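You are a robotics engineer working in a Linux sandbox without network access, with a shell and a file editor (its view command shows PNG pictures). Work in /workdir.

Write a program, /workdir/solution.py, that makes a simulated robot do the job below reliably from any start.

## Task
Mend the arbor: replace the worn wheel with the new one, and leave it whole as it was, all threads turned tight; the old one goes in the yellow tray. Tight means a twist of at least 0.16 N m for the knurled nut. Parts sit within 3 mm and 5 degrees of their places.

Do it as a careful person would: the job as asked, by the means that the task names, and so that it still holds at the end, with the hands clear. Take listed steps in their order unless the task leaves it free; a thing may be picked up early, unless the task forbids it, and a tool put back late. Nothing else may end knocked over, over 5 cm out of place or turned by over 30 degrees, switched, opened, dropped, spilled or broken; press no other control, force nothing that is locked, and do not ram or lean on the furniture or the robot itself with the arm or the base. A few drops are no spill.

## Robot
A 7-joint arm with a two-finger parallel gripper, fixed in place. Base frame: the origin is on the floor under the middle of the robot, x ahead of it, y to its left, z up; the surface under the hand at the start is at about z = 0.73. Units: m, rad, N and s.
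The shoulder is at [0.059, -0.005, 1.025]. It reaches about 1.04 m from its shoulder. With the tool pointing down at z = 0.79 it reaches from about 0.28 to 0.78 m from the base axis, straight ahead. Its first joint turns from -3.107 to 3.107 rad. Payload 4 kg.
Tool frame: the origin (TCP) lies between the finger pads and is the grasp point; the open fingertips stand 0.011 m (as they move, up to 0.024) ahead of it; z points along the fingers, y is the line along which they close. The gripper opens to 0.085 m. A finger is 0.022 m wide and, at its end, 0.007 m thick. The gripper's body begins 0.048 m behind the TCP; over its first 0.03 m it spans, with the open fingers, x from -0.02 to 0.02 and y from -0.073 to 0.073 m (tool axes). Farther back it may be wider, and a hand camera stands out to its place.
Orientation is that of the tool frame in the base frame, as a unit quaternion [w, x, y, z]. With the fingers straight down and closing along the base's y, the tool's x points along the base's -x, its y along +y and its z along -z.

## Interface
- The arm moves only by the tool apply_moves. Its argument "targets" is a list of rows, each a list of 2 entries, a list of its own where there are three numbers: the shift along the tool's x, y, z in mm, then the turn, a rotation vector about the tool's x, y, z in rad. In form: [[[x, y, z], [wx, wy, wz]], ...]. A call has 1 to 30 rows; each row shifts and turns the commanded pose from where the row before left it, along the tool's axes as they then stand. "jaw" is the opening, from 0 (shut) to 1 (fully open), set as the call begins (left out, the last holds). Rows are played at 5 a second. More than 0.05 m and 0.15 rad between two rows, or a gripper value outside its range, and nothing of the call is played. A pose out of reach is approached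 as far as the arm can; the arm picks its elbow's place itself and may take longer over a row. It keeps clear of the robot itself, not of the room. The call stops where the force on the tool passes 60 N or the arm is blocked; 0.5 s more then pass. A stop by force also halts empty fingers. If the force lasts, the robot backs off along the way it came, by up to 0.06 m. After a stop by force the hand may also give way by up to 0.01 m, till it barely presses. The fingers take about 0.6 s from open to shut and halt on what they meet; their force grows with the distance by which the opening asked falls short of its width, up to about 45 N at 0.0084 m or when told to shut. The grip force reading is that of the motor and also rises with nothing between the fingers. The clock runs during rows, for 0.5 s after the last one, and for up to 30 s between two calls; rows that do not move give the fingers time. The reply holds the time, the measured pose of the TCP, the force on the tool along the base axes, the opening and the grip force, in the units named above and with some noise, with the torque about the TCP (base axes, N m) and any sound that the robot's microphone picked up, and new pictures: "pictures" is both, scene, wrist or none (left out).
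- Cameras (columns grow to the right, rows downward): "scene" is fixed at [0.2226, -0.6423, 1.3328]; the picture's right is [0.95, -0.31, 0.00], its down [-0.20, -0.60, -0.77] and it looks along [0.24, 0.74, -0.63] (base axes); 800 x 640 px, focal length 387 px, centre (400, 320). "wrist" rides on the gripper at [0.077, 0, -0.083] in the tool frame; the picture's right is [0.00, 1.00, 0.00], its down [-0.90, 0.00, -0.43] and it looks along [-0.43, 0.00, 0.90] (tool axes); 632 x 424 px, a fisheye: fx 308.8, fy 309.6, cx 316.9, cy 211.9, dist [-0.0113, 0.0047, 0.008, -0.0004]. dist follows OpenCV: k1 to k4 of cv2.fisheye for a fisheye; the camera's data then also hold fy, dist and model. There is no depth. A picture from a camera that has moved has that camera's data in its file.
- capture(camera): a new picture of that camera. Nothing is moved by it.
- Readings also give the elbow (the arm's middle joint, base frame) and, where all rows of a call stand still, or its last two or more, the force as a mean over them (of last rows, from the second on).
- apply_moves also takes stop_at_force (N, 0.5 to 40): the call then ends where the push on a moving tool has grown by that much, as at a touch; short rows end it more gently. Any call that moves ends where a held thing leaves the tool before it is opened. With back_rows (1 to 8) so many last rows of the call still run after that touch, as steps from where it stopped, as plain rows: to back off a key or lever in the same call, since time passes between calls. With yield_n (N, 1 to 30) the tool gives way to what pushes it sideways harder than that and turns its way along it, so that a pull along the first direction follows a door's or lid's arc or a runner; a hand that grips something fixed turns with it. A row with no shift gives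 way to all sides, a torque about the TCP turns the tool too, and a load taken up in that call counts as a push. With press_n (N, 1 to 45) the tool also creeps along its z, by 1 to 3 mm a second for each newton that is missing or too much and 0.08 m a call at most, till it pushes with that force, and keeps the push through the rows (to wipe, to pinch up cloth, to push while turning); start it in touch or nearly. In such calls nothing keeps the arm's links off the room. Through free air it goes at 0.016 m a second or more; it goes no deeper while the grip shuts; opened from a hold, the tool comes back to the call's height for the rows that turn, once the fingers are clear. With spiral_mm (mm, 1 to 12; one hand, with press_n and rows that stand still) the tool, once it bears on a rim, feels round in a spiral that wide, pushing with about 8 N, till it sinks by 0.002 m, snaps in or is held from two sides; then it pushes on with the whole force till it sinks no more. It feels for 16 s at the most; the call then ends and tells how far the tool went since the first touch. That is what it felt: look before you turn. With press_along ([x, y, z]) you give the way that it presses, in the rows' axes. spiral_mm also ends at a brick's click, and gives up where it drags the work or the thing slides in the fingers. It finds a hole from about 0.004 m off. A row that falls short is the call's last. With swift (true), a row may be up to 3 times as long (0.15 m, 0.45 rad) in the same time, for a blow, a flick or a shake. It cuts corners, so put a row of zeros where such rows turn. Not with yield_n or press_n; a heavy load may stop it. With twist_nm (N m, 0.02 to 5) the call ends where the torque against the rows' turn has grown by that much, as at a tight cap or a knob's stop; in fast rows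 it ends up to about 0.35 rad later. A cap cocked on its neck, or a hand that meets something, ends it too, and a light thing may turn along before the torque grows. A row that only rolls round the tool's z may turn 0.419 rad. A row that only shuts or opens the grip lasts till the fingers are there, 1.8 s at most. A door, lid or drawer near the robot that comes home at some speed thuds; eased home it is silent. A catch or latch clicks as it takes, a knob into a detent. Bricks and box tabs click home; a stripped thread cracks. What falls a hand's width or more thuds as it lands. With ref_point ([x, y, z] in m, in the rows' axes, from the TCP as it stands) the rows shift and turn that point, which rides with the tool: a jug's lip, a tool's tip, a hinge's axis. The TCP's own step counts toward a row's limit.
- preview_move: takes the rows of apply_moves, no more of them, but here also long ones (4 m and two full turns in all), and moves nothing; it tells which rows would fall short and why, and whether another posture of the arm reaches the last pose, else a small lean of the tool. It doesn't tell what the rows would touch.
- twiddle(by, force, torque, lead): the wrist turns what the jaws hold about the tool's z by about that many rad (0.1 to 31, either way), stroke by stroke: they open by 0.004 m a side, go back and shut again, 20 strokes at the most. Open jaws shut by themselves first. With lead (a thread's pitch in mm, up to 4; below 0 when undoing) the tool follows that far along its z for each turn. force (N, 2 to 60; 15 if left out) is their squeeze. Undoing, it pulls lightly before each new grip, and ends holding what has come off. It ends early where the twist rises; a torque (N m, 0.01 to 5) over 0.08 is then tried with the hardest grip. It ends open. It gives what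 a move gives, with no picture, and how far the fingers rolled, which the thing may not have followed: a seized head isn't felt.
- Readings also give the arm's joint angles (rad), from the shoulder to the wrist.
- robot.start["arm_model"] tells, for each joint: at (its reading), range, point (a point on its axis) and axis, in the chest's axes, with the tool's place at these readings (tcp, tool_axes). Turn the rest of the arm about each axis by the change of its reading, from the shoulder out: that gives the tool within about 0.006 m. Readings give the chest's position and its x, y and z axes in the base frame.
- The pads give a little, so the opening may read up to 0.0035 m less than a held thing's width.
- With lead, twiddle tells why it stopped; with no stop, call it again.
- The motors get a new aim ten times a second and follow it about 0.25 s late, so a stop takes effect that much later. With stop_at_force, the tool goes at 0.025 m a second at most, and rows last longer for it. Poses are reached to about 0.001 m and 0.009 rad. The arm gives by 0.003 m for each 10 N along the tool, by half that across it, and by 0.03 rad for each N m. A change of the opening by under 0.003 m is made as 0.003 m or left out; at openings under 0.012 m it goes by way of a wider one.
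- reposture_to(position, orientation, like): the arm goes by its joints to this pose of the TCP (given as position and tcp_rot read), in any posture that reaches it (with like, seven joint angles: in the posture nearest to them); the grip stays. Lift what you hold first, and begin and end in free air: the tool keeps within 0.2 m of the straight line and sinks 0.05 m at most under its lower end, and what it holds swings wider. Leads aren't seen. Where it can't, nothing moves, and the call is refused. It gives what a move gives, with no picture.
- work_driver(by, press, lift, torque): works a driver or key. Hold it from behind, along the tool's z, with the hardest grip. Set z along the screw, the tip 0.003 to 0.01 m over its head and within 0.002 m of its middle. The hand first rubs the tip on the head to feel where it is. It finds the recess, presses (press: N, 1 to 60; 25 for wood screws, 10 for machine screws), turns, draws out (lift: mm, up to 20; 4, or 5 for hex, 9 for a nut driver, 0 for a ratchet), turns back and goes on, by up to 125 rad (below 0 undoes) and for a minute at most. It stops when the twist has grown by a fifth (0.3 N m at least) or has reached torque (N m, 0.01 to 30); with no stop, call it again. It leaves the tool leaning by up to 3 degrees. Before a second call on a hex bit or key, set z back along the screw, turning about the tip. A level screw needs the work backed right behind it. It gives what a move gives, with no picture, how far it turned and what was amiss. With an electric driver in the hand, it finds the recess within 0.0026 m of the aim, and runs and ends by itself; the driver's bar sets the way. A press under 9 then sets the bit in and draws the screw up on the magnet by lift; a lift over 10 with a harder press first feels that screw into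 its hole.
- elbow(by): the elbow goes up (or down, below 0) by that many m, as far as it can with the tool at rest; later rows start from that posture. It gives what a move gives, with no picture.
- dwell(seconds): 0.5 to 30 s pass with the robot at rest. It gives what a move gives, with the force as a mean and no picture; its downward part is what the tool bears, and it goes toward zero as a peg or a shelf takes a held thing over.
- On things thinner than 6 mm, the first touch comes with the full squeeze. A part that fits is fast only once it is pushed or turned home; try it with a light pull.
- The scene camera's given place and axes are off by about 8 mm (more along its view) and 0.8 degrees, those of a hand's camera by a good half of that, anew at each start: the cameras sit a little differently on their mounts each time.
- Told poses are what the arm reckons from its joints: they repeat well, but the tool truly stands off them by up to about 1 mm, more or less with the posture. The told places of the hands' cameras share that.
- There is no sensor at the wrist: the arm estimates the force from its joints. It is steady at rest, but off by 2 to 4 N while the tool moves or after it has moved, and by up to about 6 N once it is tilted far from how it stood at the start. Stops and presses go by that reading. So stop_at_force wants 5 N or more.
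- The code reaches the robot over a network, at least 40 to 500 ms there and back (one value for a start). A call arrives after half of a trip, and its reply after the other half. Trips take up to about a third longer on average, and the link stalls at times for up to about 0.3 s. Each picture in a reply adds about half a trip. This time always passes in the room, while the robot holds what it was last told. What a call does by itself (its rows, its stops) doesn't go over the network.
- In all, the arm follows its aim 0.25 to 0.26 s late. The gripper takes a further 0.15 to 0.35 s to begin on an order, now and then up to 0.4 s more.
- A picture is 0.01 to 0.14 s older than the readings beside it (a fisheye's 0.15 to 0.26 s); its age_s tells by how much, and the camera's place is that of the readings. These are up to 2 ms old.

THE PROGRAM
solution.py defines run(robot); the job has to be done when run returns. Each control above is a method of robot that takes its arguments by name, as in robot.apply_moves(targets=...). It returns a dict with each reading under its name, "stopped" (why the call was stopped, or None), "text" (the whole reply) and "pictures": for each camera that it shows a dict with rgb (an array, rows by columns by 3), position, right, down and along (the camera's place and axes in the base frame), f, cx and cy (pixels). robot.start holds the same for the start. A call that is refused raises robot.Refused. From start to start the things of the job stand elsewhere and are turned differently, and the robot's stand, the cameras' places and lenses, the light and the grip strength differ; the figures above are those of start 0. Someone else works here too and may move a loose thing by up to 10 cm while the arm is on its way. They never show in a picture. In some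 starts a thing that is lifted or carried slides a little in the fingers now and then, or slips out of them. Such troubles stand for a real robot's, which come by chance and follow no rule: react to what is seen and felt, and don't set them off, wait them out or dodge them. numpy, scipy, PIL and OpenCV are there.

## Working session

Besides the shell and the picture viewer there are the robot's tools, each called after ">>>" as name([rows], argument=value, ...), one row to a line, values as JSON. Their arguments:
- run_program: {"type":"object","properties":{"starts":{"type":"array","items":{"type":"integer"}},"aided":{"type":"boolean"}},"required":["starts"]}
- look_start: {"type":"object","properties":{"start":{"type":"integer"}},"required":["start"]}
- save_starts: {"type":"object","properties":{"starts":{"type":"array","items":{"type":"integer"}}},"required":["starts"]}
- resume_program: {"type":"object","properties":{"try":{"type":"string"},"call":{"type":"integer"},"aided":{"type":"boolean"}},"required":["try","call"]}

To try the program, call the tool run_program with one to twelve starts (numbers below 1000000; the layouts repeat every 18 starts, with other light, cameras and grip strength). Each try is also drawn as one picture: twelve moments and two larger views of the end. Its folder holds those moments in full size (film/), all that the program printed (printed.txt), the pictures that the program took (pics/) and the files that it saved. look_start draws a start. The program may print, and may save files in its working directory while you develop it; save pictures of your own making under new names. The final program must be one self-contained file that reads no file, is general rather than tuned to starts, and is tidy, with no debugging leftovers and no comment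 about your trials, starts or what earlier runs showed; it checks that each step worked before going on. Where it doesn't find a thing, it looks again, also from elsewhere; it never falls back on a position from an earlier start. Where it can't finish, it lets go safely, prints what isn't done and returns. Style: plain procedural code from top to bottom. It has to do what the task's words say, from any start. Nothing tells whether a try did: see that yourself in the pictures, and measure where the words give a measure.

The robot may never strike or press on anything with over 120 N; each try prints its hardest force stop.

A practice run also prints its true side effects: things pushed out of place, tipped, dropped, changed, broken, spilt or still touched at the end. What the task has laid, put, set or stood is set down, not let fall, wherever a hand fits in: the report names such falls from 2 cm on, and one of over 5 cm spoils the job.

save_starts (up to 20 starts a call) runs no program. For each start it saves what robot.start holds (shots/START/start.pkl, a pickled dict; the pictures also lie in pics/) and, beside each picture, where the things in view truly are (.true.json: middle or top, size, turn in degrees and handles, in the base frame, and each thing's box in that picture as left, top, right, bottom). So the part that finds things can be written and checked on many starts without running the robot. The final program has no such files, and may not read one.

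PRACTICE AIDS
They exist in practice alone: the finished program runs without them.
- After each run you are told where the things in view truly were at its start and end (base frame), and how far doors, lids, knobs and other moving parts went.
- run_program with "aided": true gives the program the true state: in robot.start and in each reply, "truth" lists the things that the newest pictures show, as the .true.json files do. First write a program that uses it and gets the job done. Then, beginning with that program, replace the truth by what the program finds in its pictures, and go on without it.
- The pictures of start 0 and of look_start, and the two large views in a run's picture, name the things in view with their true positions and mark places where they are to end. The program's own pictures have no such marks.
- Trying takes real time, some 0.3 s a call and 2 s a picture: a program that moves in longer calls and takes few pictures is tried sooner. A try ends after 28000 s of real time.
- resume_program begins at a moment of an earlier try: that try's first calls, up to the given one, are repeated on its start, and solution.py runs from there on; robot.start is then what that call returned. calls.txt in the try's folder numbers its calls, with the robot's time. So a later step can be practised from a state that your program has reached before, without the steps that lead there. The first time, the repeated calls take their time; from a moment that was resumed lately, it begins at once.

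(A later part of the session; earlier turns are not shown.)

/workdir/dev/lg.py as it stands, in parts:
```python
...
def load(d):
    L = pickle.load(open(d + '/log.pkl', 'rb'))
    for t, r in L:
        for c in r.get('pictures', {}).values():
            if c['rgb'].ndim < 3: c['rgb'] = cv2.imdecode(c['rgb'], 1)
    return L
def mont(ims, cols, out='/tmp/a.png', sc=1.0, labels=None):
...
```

View /tmp/a.png

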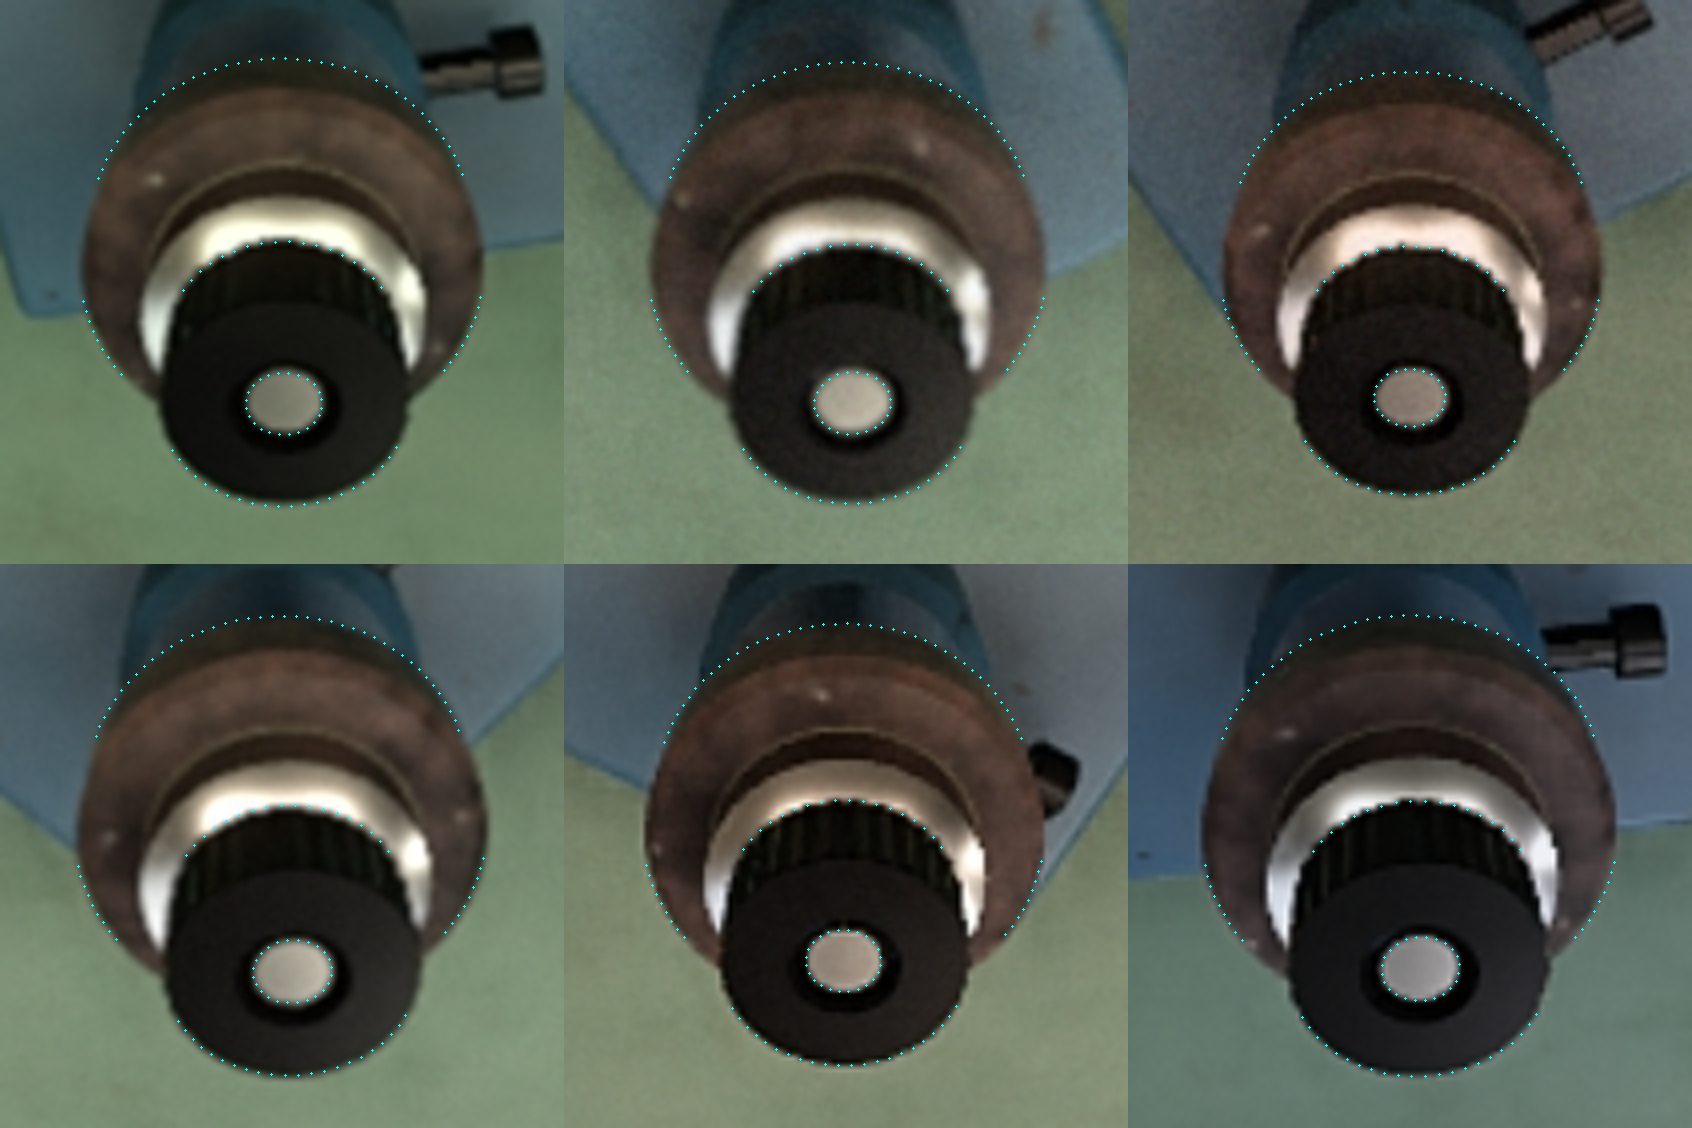

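```bash
cd /workdir; ls; ls dev runs shots; cat solution.py; cat dev/vis0.py; cat dev/cal0.py; cat dev/lg.py; cat dev/mont.py
```

```text
dev
pics
runs
shots
solution.py
start0
dev:
base.py
base2.py
cal0.py
col.py
lg.py
mont.py
vis0.py

runs:
002_start0
003_start0
004_start0
005_start0
006_start0
007_start18
007_start19
007_start22
007_start27
007_start33
007_start35

shots:
0
1
10
11
12
13
14
15
16
17
2
3
4
5
6
7
8
9
import numpy as np, pickle, cv2
from scipy.spatial.transform import Rotation as Rot
DOWN = np.diag([-1.0, 1.0, -1.0])
STILL = [[0, 0, 0], [0, 0, 0]]
class S: log = []
def rot_of(r):
    w, x, y, z = r["tcp_rot"]
    return Rot.from_quat([x, y, z, w]).as_matrix()
def frame(yaw, lean=0.0):
    return Rot.from_euler("z", yaw).as_matrix() @ DOWN @ Rot.from_euler("y", lean).as_matrix()
def reach(p, yaw, lean):
    return np.linalg.norm(p - 0.3095 * frame(yaw, lean)[:, 2] - [0.06, 0, 1.025])
def go(robot, p, yaw, lean=0.0, tag=None, **kw):
    p = np.array(p, float)
    n = int(max(1, np.ceil(np.linalg.norm(p - S.p) / 0.04), np.ceil(np.hypot(yaw - S.yaw, lean - S.lean) / 0.14)))
    rows = []; R = S.R
    for i in range(1, n + 1):
        R1 = frame(S.yaw + (yaw - S.yaw) * i / n, S.lean + (lean - S.lean) * i / n)
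        rows.append([(R.T @ (p - S.p) / n * 1000).tolist(), Rot.from_matrix(R.T @ R1).as_rotvec().tolist()]); R = R1
    rows += [STILL] * 2
    while len(rows) > 30:
        robot.apply_moves(targets=rows[:30]); rows = rows[30:]
    r = robot.apply_moves(targets=rows, pictures="wrist" if tag else "none", **kw)
    S.p, S.R, S.yaw, S.lean = p, R, yaw, lean
    print(tag, np.round(p, 3), round(yaw, 2), round(lean, 2), "reach", round(reach(p, yaw, lean), 4), "err", np.round((np.array(r["position"]) - p) * 1000, 1), np.round(Rot.from_matrix(R.T @ rot_of(r)).as_rotvec(), 3), r["joint angles"], r["contact_force"], r["time_s"], r["stopped"], r["text"].split("\n")[-1] if "chest" not in r["text"].split("\n")[-1] else "")
    if tag: S.log.append((tag, r))
def run(robot):
    S.log = []
    T = robot.start["truth"]
    nut = np.array([t for t in T if t["name"] == "knurled nut"][0]["centre"])
    wh = np.array([t for t in T if t["name"] == "new wheel"][0]["centre"])
    p = np.array([0.55, 0.0, 1.08])
    q = Rot.from_matrix(frame(np.pi)).as_quat()
    r = robot.reposture_to(position=p.tolist(), orientation=[q[3], q[0], q[1], q[2]], like=[0, 0.4, 0, 1.3, 0, 1.4, 0])
    print(r["text"].replace("\n", " | "))
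    S.p, S.R, S.yaw, S.lean = p, frame(np.pi), np.pi, 0.0
    for y in (0.0, -0.2, 0.2):
        go(robot, [0.64, y, 1.05], np.pi, 0.25, tag="survey")
    for h in (0.12, 0.05):
        for lean in (0, 0.1, 0.2, 0.3, 0.4):
            p = wh - h * frame(np.pi, lean)[:, 2]
            if reach(p, np.pi, lean) < 0.725: break
        go(robot, p, np.pi, lean, tag="wheel")
    go(robot, [p[0] - 0.06, p[1], 0.92], np.pi, lean)
    go(robot, nut + [-0.06, 0, 0.08], np.pi, 0.1, tag="arbor")
    for yaw in (np.pi, np.pi - 2.1, np.pi + 2.1):
        go(robot, nut + [0, 0, 0.038], yaw, tag="arbor")
    go(robot, nut + [-0.01, 0.04, 0.038], np.pi + 0.8, tag="arbor")
    go(robot, nut + [-0.01, -0.04, 0.038], np.pi - 0.8, tag="arbor")
    for tag, r in S.log:
        for c in r["pictures"].values(): c["rgb"] = cv2.imencode(".png", c["rgb"])[1]
    pickle.dump([(t, dict(r)) for t, r in S.log], open("log.pkl", "wb"))
import numpy as np, cv2
from scipy.spatial.transform import Rotation as Rot
from scipy.optimize import least_squares
UP = np.array([0, 0, 1.0])
def camera(pic, mount):
    axes = np.array([pic["right"], pic["down"], pic["along"]]).T
    return pic["position"] + axes @ mount[:3], axes @ Rot.from_rotvec(mount[3:]).as_matrix()
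def project(pic, pts, mount):
    o, A = camera(pic, mount)
    q = (pts - o) @ A
    r = np.hypot(q[..., 0], q[..., 1]) + 1e-12
    t = np.arctan2(r, q[..., 2]); k = pic["dist"]; t2 = t * t
    s = t * (1 + t2 * (k[0] + t2 * (k[1] + t2 * (k[2] + t2 * k[3])))) / r
    return np.stack([pic["cx"] + pic["f"] * q[..., 0] * s, pic["cy"] + pic["fy"] * q[..., 1] * s], -1)
def sample(img, uv):
    return cv2.remap(img, uv[..., 0].astype(np.float32), uv[..., 1].astype(np.float32), cv2.INTER_LINEAR, borderMode=cv2.BORDER_REPLICATE)
def axis_of(t): return np.array([t[0], t[1], 1.0]) / np.sqrt(1 + t[0] ** 2 + t[1] ** 2)
def circle(c, n, eye, r, h, phi):
    u = eye - c; u = u - n * (u @ n); u /= np.linalg.norm(u); v = np.cross(n, u)
    return c + np.multiply.outer(h, n) + (r * np.cos(phi))[..., None] * u + (r * np.sin(phi))[..., None] * v
LIGHT, DARK, PINK, RED = np.array([.3, .5, .2]), -np.array([.3, .5, .2]), np.array([.7, -1.2, .5]), np.array([1.5, -1., -.5])
def ring_points(rings):
    out = []
    for i, (r, h, a, b, col) in enumerate(rings):
        n = max(6, int(np.radians(b - a) * max(r, 6) / 1.5))
        for p in np.radians(a + (b - a) * (np.arange(n) + .5) / n):
            for s in (1, -1): out.append([r / 1000, h / 1000, s * p, i, *col])
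    return np.array(out)
def outline(pic, M, c, n, mount):
    eye = pic["position"]
    uv = project(pic, circle(c, n, eye, M[:, 0], M[:, 1], M[:, 2]), mount)
    t = project(pic, circle(c, n, eye, M[:, 0], M[:, 1], M[:, 2] + 0.01), mount) - uv
    o = project(pic, circle(c, n, eye, M[:, 0] * 1.01, M[:, 1], M[:, 2]), mount) - uv
    nm = np.stack([t[:, 1], -t[:, 0]], 1); nm /= np.linalg.norm(nm, axis=1)[:, None]
    return uv, nm * np.sign((nm * o).sum(1))[:, None]
def contrast(img, M, uv, nm):
    d = sample(img, uv - nm[:, None]) - sample(img, uv + nm[:, None])
    return np.where(M[:, 4:].any(1)[:, None], (d * M[:, None, 4:]).sum(-1), np.abs(d).mean(-1))
def smooth(pic): return cv2.GaussianBlur(pic["rgb"].astype(np.float32), (0, 0), 0.8)
def coarse(pic, M, c, n, mount, span):
    uv, nm = outline(pic, M, c, n, mount)
    g = np.arange(-span, span + 1.0); sh = np.stack(np.meshgrid(g, g), -1).reshape(-1, 2)
    sc = np.tanh(contrast(smooth(pic), M, uv[:, None] + sh, nm) / 25).mean(0)
    return sh[sc.argmax()], sc.max()
def edges(pic, M, c, n, mount, span, shift=0):
    uv, nm = outline(pic, M, c, n, mount); uv = uv + shift
    s = np.arange(-span, span + 0.01, 0.25)
    e = contrast(smooth(pic), M, uv[:, None] + s[:, None] * nm[:, None], nm)
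    k = e.argmax(1); i = np.arange(len(k)); top = e[i, k]
    w = np.maximum(e - 0.7 * top[:, None], 0) * (np.abs(s - s[k][:, None]) < 2)
    off = (w * s).sum(1) / (w.sum(1) + 1e-9)
    good = (k > 0) & (k < len(s) - 1) & (top > 5)
    return uv + off[:, None] * nm, nm, good * np.tanh(np.maximum(top, 0) / 20)
def draw(pic, M, c, n, mount, sc=4, half=70):
    uv, _ = outline(pic, M, c, n, mount)
    m = ((uv.min(0) + uv.max(0)) / 2).round().astype(int)
    im = cv2.getRectSubPix(pic["rgb"], (2 * half + 1, 2 * half + 1), (float(m[0]), float(m[1])))
    im = cv2.resize(im, None, fx=sc, fy=sc, interpolation=cv2.INTER_CUBIC)
    for p in (uv - m + half + 0.5) * sc - 0.5: cv2.circle(im, (int(round(p[0])), int(round(p[1]))), 1, (0, 255, 255), -1)
    return im
from vis0 import *
from lg import *
RINGS = [(4.2, -1, 0, 180, LIGHT), (13.9, 0, 110, 180, DARK), (13.9, -14, 0, 60, DARK), (26, -42, 0, 70, RED), (26, -29, 95, 125, RED)]
def calib(L, free=False):
    pics = [r["pictures"]["wrist"] for t, r in L if t == "arbor"]
    tn = np.array([t for t in L[7][1]["truth"] if t["name"] == "knurled nut"][0]["centre"]) + [0, 0, .007]
    M = ring_points(RINGS); x = np.r_[np.zeros(6), tn, np.zeros(2 * len(RINGS))]
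    sig = np.r_[[.005] * 3, [.008] * 3, .01, .01, .0002, [.001 if free else 1e-5] * (2 * len(RINGS))]; x0 = x.copy()
    def MM(x):
        m = M.copy(); m[:, :2] += x[9:].reshape(-1, 2)[M[:, 3].astype(int)]; return m
    for it, span in enumerate((4, 3, 2)):
        E = []
        for p in pics:
            sh = coarse(p, M, x[6:9], UP, x[:6], 25)[0] if it == 0 else 0
            E.append(edges(p, MM(x), x[6:9], UP, x[:6], span, sh))
        def res(x):
            m = MM(x)
            return np.concatenate([((project(p, circle(x[6:9], UP, p["position"], m[:, 0], m[:, 1], m[:, 2]), x[:6]) - e[0]) * e[1]).sum(1) * e[2] for p, e in zip(pics, E)] + [(x - x0) / sig * 3])
        x = least_squares(res, x, x_scale=sig, loss="soft_l1").x
    r = res(x)[:-len(x)].reshape(len(pics), -1)
    return x, tn, r, pics, MM(x)
if __name__ == "__main__":
    ims = []
    for d in sorted(glob.glob('../runs/007*')):
        L = load(d)
        for free in (0, 1):
            x, tn, r, pics, M = calib(L, free)
            print(d[-7:], np.round(x[:6] * 1000, 1), np.round((x[6:9] - tn) * 1000, 2), np.round(np.sqrt((r ** 2).mean(1)), 2), np.round(x[9:] * 1000, 1) if free else "")
        ims.append(draw(pics[1], M, x[6:9], UP, x[:6]))
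    mont(ims, 3)
import pickle, glob, cv2, numpy as np
from PIL import Image, ImageDraw
def load(d):
    L = pickle.load(open(d + '/log.pkl', 'rb'))
    for t, r in L:
        for c in r.get('pictures', {}).values():
            if c['rgb'].ndim < 3: c['rgb'] = cv2.imdecode(c['rgb'], 1)
    return L
def mont(ims, cols, out='/tmp/a.png', sc=1.0, labels=None):
    ims = [np.asarray(i) for i in ims]
    ims = [np.dstack([i]*3) if i.ndim == 2 else i for i in ims]
    ims = [Image.fromarray(np.clip(i,0,255).astype(np.uint8)) for i in ims]
    if sc != 1: ims = [i.resize((int(i.width*sc), int(i.height*sc)), Image.BICUBIC) for i in ims]
    W = max(i.width for i in ims); H = max(i.height for i in ims)
    m = Image.new('RGB', (W*cols, H*((len(ims)+cols-1)//cols)))
    for k, i in enumerate(ims):
        if labels: ImageDraw.Draw(i).text((3,3), str(labels[k]), fill=(255,255,0))
        m.paste(i, ((k%cols)*W, (k//cols)*H))
    m.save(out)
import sys
from PIL import Image, ImageDraw
out=sys.argv[1]; cols=int(sys.argv[2]); sc=float(sys.argv[3]); fs=sys.argv[4:]
crop=None
if fs[0].startswith('crop='):
    crop=tuple(map(int,fs[0][5:].split(','))); fs=fs[1:]
ims=[Image.open(f).convert('RGB') for f in fs]
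if crop: ims=[i.crop(crop) for i in ims]
ims=[i.resize((int(i.width*sc),int(i.height*sc)),Image.BICUBIC) for i in ims]
W=max(i.width for i in ims);H=max(i.height for i in ims)
m=Image.new('RGB',(W*cols,H*((len(ims)+cols-1)//cols)))
for k,i in enumerate(ims):
    ImageDraw.Draw(i).text((3,3),fs[k].replace('runs/','').replace('pics/','')[-28:],fill=(255,255,0))
    m.paste(i,((k%cols)*W,(k//cols)*H))
m.save(out)
```

```bash
cd /workdir; cat dev/base2.py; ls shots/0 shots/0/pics; cat shots/0/pics/*wrist.true.json | head -150; nproc; free -g; python3 -c "import cv2, scipy, numpy; print(cv2.__version__, scipy.__version__, numpy.__version__)"
```

```text
import numpy as np, pickle
from scipy.spatial.transform import Rotation as Rot
DOWN = np.diag([-1.0, 1.0, -1.0])
STILL = [[0, 0, 0], [0, 0, 0]]
class S: pass
def rot_of(r):
    w, x, y, z = r["tcp_rot"]
    return Rot.from_quat([x, y, z, w]).as_matrix()
def down(yaw):
    return Rot.from_euler("z", yaw).as_matrix() @ DOWN
def yaw_of(R):
    return np.arctan2(-R[1, 0], -R[0, 0])
def short(r):
    t = " | ".join(l for l in r["text"].split("\n") if not l.startswith(("chest", "elbow", "joint", "tcp_rot")))
    for a, b in (("contact_force", "F"), ("wrist_torque", "T"), ("gripper_force", "g"), ("position", "p"), ("time_s", "t"), ("mean force", "mF"), ("; the commanded pose now lies on the row's line, as far along as the tool got", "")): t = t.replace(a, b)
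    return t
def sync(r):
    S.r = r; S.p = np.array(r["position"]); S.R = rot_of(r)
    y = yaw_of(S.R); g = r["joint angles"][6] + np.pi
    S.yaw = y + 2 * np.pi * np.round((g - y) / (2 * np.pi))
def go(robot, p, yaw=None, step=0.04, still=1, tag="GO", **kw):
    p = np.array(p, float); yaw = S.yaw if yaw is None else yaw
    n = int(max(1, np.ceil(np.linalg.norm(p - S.p) / step), np.ceil(abs(yaw - S.yaw) / 0.14)))
    rows = []; R = S.R
    for i in range(1, n + 1):
        R1 = down(S.yaw + (yaw - S.yaw) * i / n)
        rows.append([(R.T @ (p - S.p) / n * 1000).tolist(), Rot.from_matrix(R.T @ R1).as_rotvec().tolist()]); R = R1
    rows += [STILL] * still
    while len(rows) > 30:
        robot.apply_moves(targets=rows[:30]); rows = rows[30:]
    S.r = robot.apply_moves(targets=rows, **kw)
    S.p, S.R, S.yaw = p, R, yaw
    if S.r["stopped"] or "press_n" in kw: S.p = np.array([p[0], p[1], S.r["position"][2]])
    print(tag, np.round(p, 4), "err", np.round((np.array(S.r["position"]) - p) * 1000, 1), short(S.r))
    return S.r
def jaw(robot, w, n=1, **kw):
    S.r = robot.apply_moves(targets=[STILL] * n, jaw=min(1, w / 0.085), **kw)
    print("JAW", w, short(S.r))
def tr(r):
    print("   TRUTH", [(t["name"], t["centre"], t["yaw"], t["tilt"]) for t in r.get("truth", []) if t["name"] in ("knurled nut", "arbor flange", "new wheel", "worn wheel") and t["tilt"] < 179])
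def roll(robot, ang, dz=0.0, step=0.41, **kw):
    n = int(np.ceil(abs(ang) / step))
    rows = [[[0, 0, 0], [0, 0, ang / n]] for _ in range(n)]
    if dz: rows.insert(n // 2, [[0, 0, -dz], [0, 0, 0]])
    S.r = robot.apply_moves(targets=rows, **kw)
    want = S.yaw - ang
    if S.r["stopped"]:
        p = S.p; sync(S.r); S.p[:2] = p[:2]
    else:
        S.yaw = want; S.R = down(want); S.p = S.p + [0, 0, dz / 1000]
        if "press_n" in kw: S.p[2] = S.r["position"][2]
    print("ROLL", round(ang, 2), "yaw", round(S.yaw, 3), short(S.r))
    return S.r
def at(xy, z): return np.array([xy[0], xy[1], z])
shots/0:
pics
start.pkl

shots/0/pics:
000_scene.json
000_scene.png
000_scene.true.json
000_wrist.json
000_wrist.png
000_wrist.true.json
{"time_s": 0.0, "things": [{"name": "arbor", "centre": [0.569, 0.021, 0.796], "size": [0.13, 0.1, 0.133], "yaw": -80.0, "tilt": 0, "foot_top_z": [0.73, 0.863], "box": [399, 176, 470, 252]}, {"name": "new wheel", "centre": [0.49, 0.233, 0.747], "size": [0.052, 0.052, 0.016], "yaw": -4.0, "tilt": 0, "foot_top_z": [0.739, 0.755], "box": [526, 158, 551, 189]}, {"name": "arbor flange", "centre": [0.569, 0.021, 0.844], "size": [0.034, 0.034, 0.012], "yaw": -80.0, "tilt": 0, "foot_top_z": [0.838, 0.85], "box": [447, 228, 469, 251]}, {"name": "knurled nut", "centre": [0.569, 0.021, 0.857], "size": [0.028, 0.028, 0.014], "yaw": -80.0, "tilt": 0, "foot_top_z": [0.85, 0.864], "box": [451, 235, 472, 256]}, {"name": "worn wheel", "centre": [0.569, 0.021, 0.83], "size": [0.052, 0.052, 0.016], "yaw": -80.0, "tilt": 0, "foot_top_z": [0.822, 0.838], "box": [438, 218, 472, 252]}, {"name": "tray", "top": [0.51, -0.231, 0.734], "size": [0.124, 0.094], "yaw": -98.0}, {"name": "yellow tray", "centre": [0.51, -0.231, 0.745], "size": [0.13, 0.1, 0.03], "yaw": -98.0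, "tilt": 0, "foot_top_z": [0.73, 0.76], "box": [246, 141, 336, 215]}]}2
               total        used        free      shared  buff/cache   available
Mem:               3           0           3           0           0           3
Swap:              0           0           0
4.12.0 1.16.1 2.3.5
```

```bash
cd /workdir/dev; cat > v1.py <<'E'
from lg import *
ims=[];lab=[]
for d in sorted(glob.glob('../runs/007*')):
    L=load(d)
    for i in (0,1,2):
        ims.append(L[i][1]['pictures']['wrist']['rgb']); lab.append(d[-7:]+str(i))
mont(ims,3,sc=0.8,labels=lab)
E
python3 v1.py; python3 - <<'E'
import json,glob
import numpy as np
for s in range(18):
    d={}
    for f in glob.glob(f'/workdir/shots/{s}/pics/*.true.json'):
        for t in json.load(open(f))['things']:
            d.setdefault(t['name'],t)
    print(s, *[(n[:7], d[n].get('centre',d[n].get('top')), d[n]['yaw'], d[n].get('tilt')) for n in ('arbor','new wheel','yellow tray','wheel board') if n in d])
    if s==0: print(list(d))
E
```

```text
0 ('arbor', [0.569, 0.021, 0.796], -80.0, 0) ('new whe', [0.49, 0.233, 0.747], -4.0, 0) ('yellow ', [0.51, -0.231, 0.745], -98.0, 0)
['arbor', 'new wheel', 'arbor flange', 'knurled nut', 'worn wheel', 'tray', 'yellow tray']
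1 ('arbor', [0.754, -0.11, 0.796], -150.0, 0) ('new whe', [0.68, 0.043, 0.747], 128.0, 0)
2 ('arbor', [0.699, -0.155, 0.796], -115.0, 0) ('new whe', [0.526, 0.139, 0.747], -26.0, 0) ('wheel b', [0.541, 0.127, 0.74], -121.0, 0)
3 ('arbor', [0.63, 0.034, 0.796], -57.0, 0) ('new whe', [0.576, 0.208, 0.747], -44.0, 0) ('wheel b', [0.534, 0.234, 0.74], -88.0, 0)
4 ('arbor', [0.675, -0.137, 0.796], -61.0, 0) ('new whe', [0.778, 0.06, 0.746], -127.0, 18)
5 ('arbor', [0.666, 0.065, 0.796], -104.0, 0) ('new whe', [0.55, 0.191, 0.747], -97.0, 0) ('wheel b', [0.606, 0.268, 0.74], -100.0, 0)
6 ('arbor', [0.672, -0.092, 0.796], -136.0, 0) ('new whe', [0.745, 0.061, 0.747], 90.0, 0) ('wheel b', [0.692, 0.141, 0.74], -60.0, 0)
7 ('arbor', [0.633, -0.15, 0.796], -95.0, 0) ('new whe', [0.588, 0.052, 0.747], -20.0, 0) ('wheel b', [0.621, 0.134, 0.74], -76.0, 0)
8 ('arbor', [0.541, -0.136, 0.796], -77.0, 0) ('new whe', [0.492, 0.004, 0.747], 6.0, 0) ('wheel b', [0.492, 0.098, 0.74], -76.0, 0)
9 ('arbor', [0.765, -0.058, 0.796], -43.0, 0) ('new whe', [0.7, 0.226, 0.747], 178.0, 0) ('wheel b', [0.689, 0.18, 0.74], -80.0, 0)
10 ('arbor', [0.729, 0.103, 0.796], -88.0, 0) ('new whe', [0.528, 0.225, 0.747], -116.0, 0) ('yellow ', [0.623, -0.146, 0.745], -123.0, 0)
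11 ('arbor', [0.545, -0.018, 0.796], -31.0, 0) ('new whe', [0.537, 0.206, 0.747], -143.0, 0) ('yellow ', [0.622, -0.252, 0.745], -93.0, 0)
12 ('arbor', [0.489, -0.005, 0.796], -109.0, 0) ('new whe', [0.564, 0.207, 0.747], 133.0, 0) ('wheel b', [0.611, 0.261, 0.74], -88.0, 0)
13 ('arbor', [0.74, 0.005, 0.796], -47.0, 0) ('new whe', [0.66, 0.232, 0.747], -159.0, 0)
14 ('arbor', [0.543, -0.043, 0.796], -94.0, 0) ('new whe', [0.524, 0.208, 0.747], 133.0, 0) ('yellow ', [0.624, -0.217, 0.745], -68.0, 0)
15 ('arbor', [0.651, -0.043, 0.796], -119.0, 0) ('new whe', [0.517, 0.224, 0.747], -57.0, 0) ('yellow ', [0.53, -0.293, 0.745], -64.0, 0) ('wheel b', [0.557, 0.201, 0.74], -123.0, 0)
16 ('arbor', [0.715, -0.103, 0.796], -48.0, 0) ('new whe', [0.683, 0.043, 0.747], 158.0, 0)
17 ('arbor', [0.646, 0.081, 0.796], -84.0, 0) ('new whe', [0.515, 0.216, 0.746], 37.0, 18) ('wheel b', [0.595, 0.285, 0.74], -90.0, 0)
```

View /tmp/a.png

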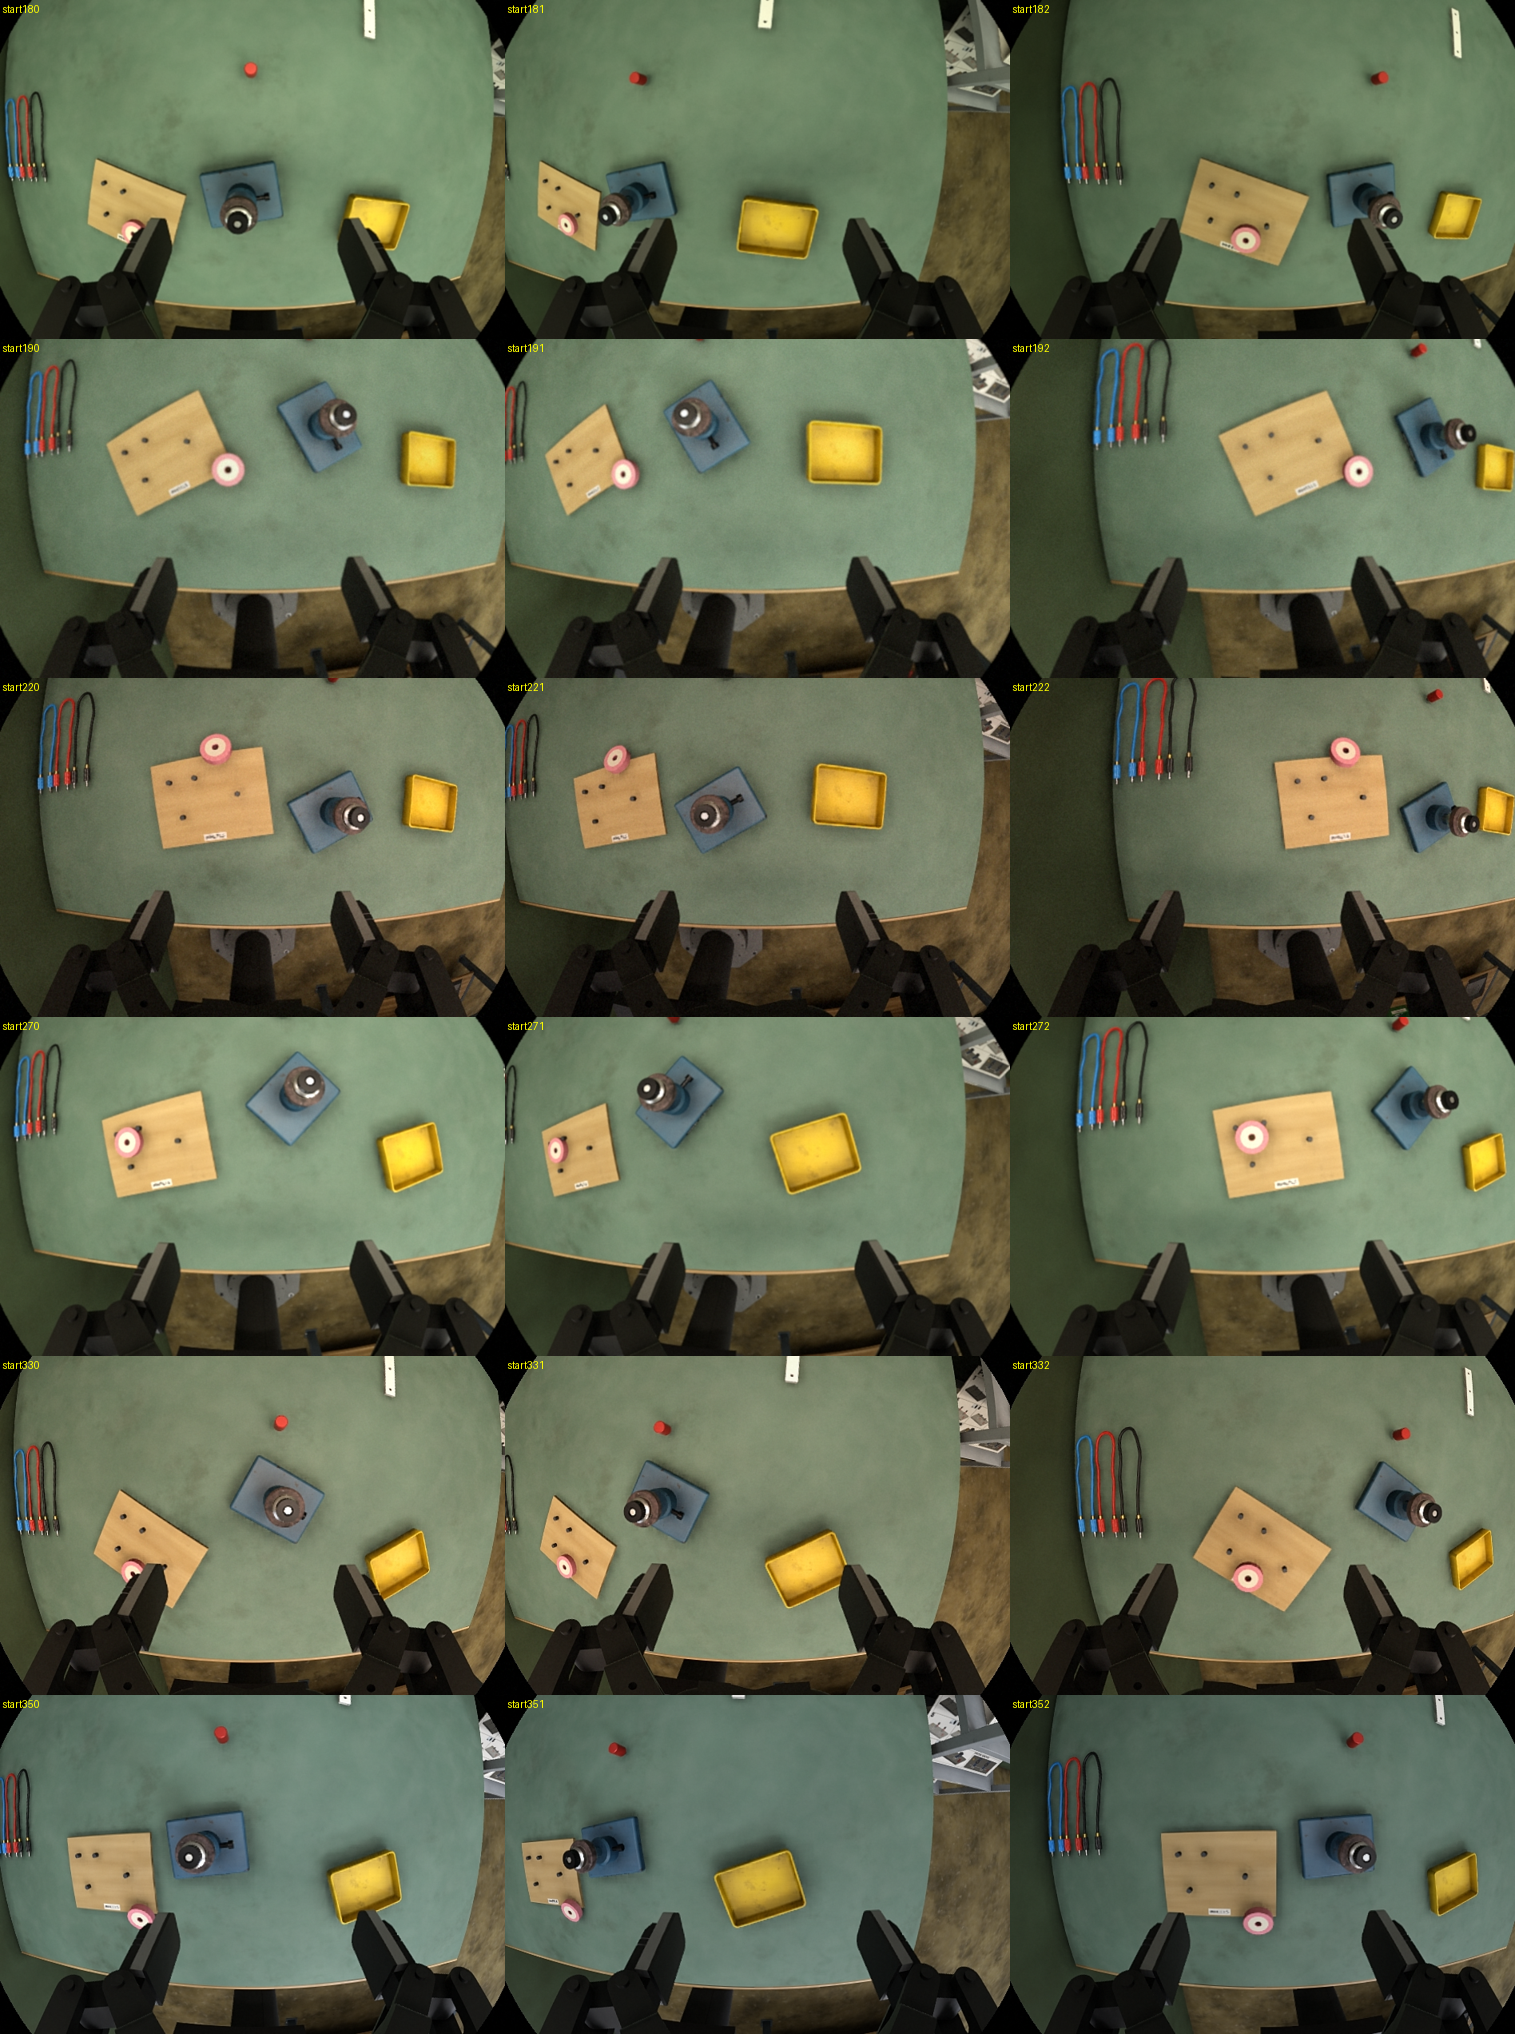

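```bash
cd /workdir/dev; cat > v1.py <<'E'
from lg import *
ims=[];lab=[]
for d in sorted(glob.glob('../runs/007*')):
    L=load(d)
    for i in (3,4,5,6):
        ims.append(L[i][1]['pictures']['wrist']['rgb'][60:360,166:466]); lab.append(d[-7:]+str(i))
mont(ims,4,sc=1.1,labels=lab)
E
python3 v1.py; ls ../runs/006_start0/pics | head -80; python3 mont.py /tmp/b.png 6 1.0 crop=196,120,436,400 ../runs/006_start0/pics/*wrist.png
```

```text
052_wrist.json
052_wrist.png
057_wrist.json
057_wrist.png
059_wrist.json
059_wrist.png
062_wrist.json
062_wrist.png
064_wrist.json
064_wrist.png
065_wrist.json
065_wrist.png
069_wrist.json
069_wrist.png
072_wrist.json
072_wrist.png
074_wrist.json
074_wrist.png
076_wrist.json
076_wrist.png
078_wrist.json
078_wrist.png
081_wrist.json
081_wrist.png
084_wrist.json
084_wrist.png
086_wrist.json
086_wrist.png
089_wrist.json
089_wrist.png
090_wrist.json
090_wrist.png
093_wrist.json
093_wrist.png
096_wrist.json
096_wrist.png
100_wrist.json
100_wrist.png
104_wrist.json
104_wrist.png
107_wrist.json
107_wrist.png
110_wrist.json
110_wrist.png
111_wrist.json
111_wrist.png
113_wrist.json
113_wrist.png
114_wrist.json
114_wrist.png
117_wrist.json
117_wrist.png
120_wrist.json
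120_wrist.png
124_wrist.json
124_wrist.png
127_wrist.json
127_wrist.png
131_wrist.json
131_wrist.png
133_wrist.json
133_wrist.png
134_wrist.json
134_wrist.png
137_wrist.json
137_wrist.png
138_wrist.json
138_wrist.png
140_wrist.json
140_wrist.png
142_wrist.json
142_wrist.png
146_wrist.json
146_wrist.png
151_wrist.json
151_wrist.png
156_wrist.json
156_wrist.png
160_wrist.json
160_wrist.png
```

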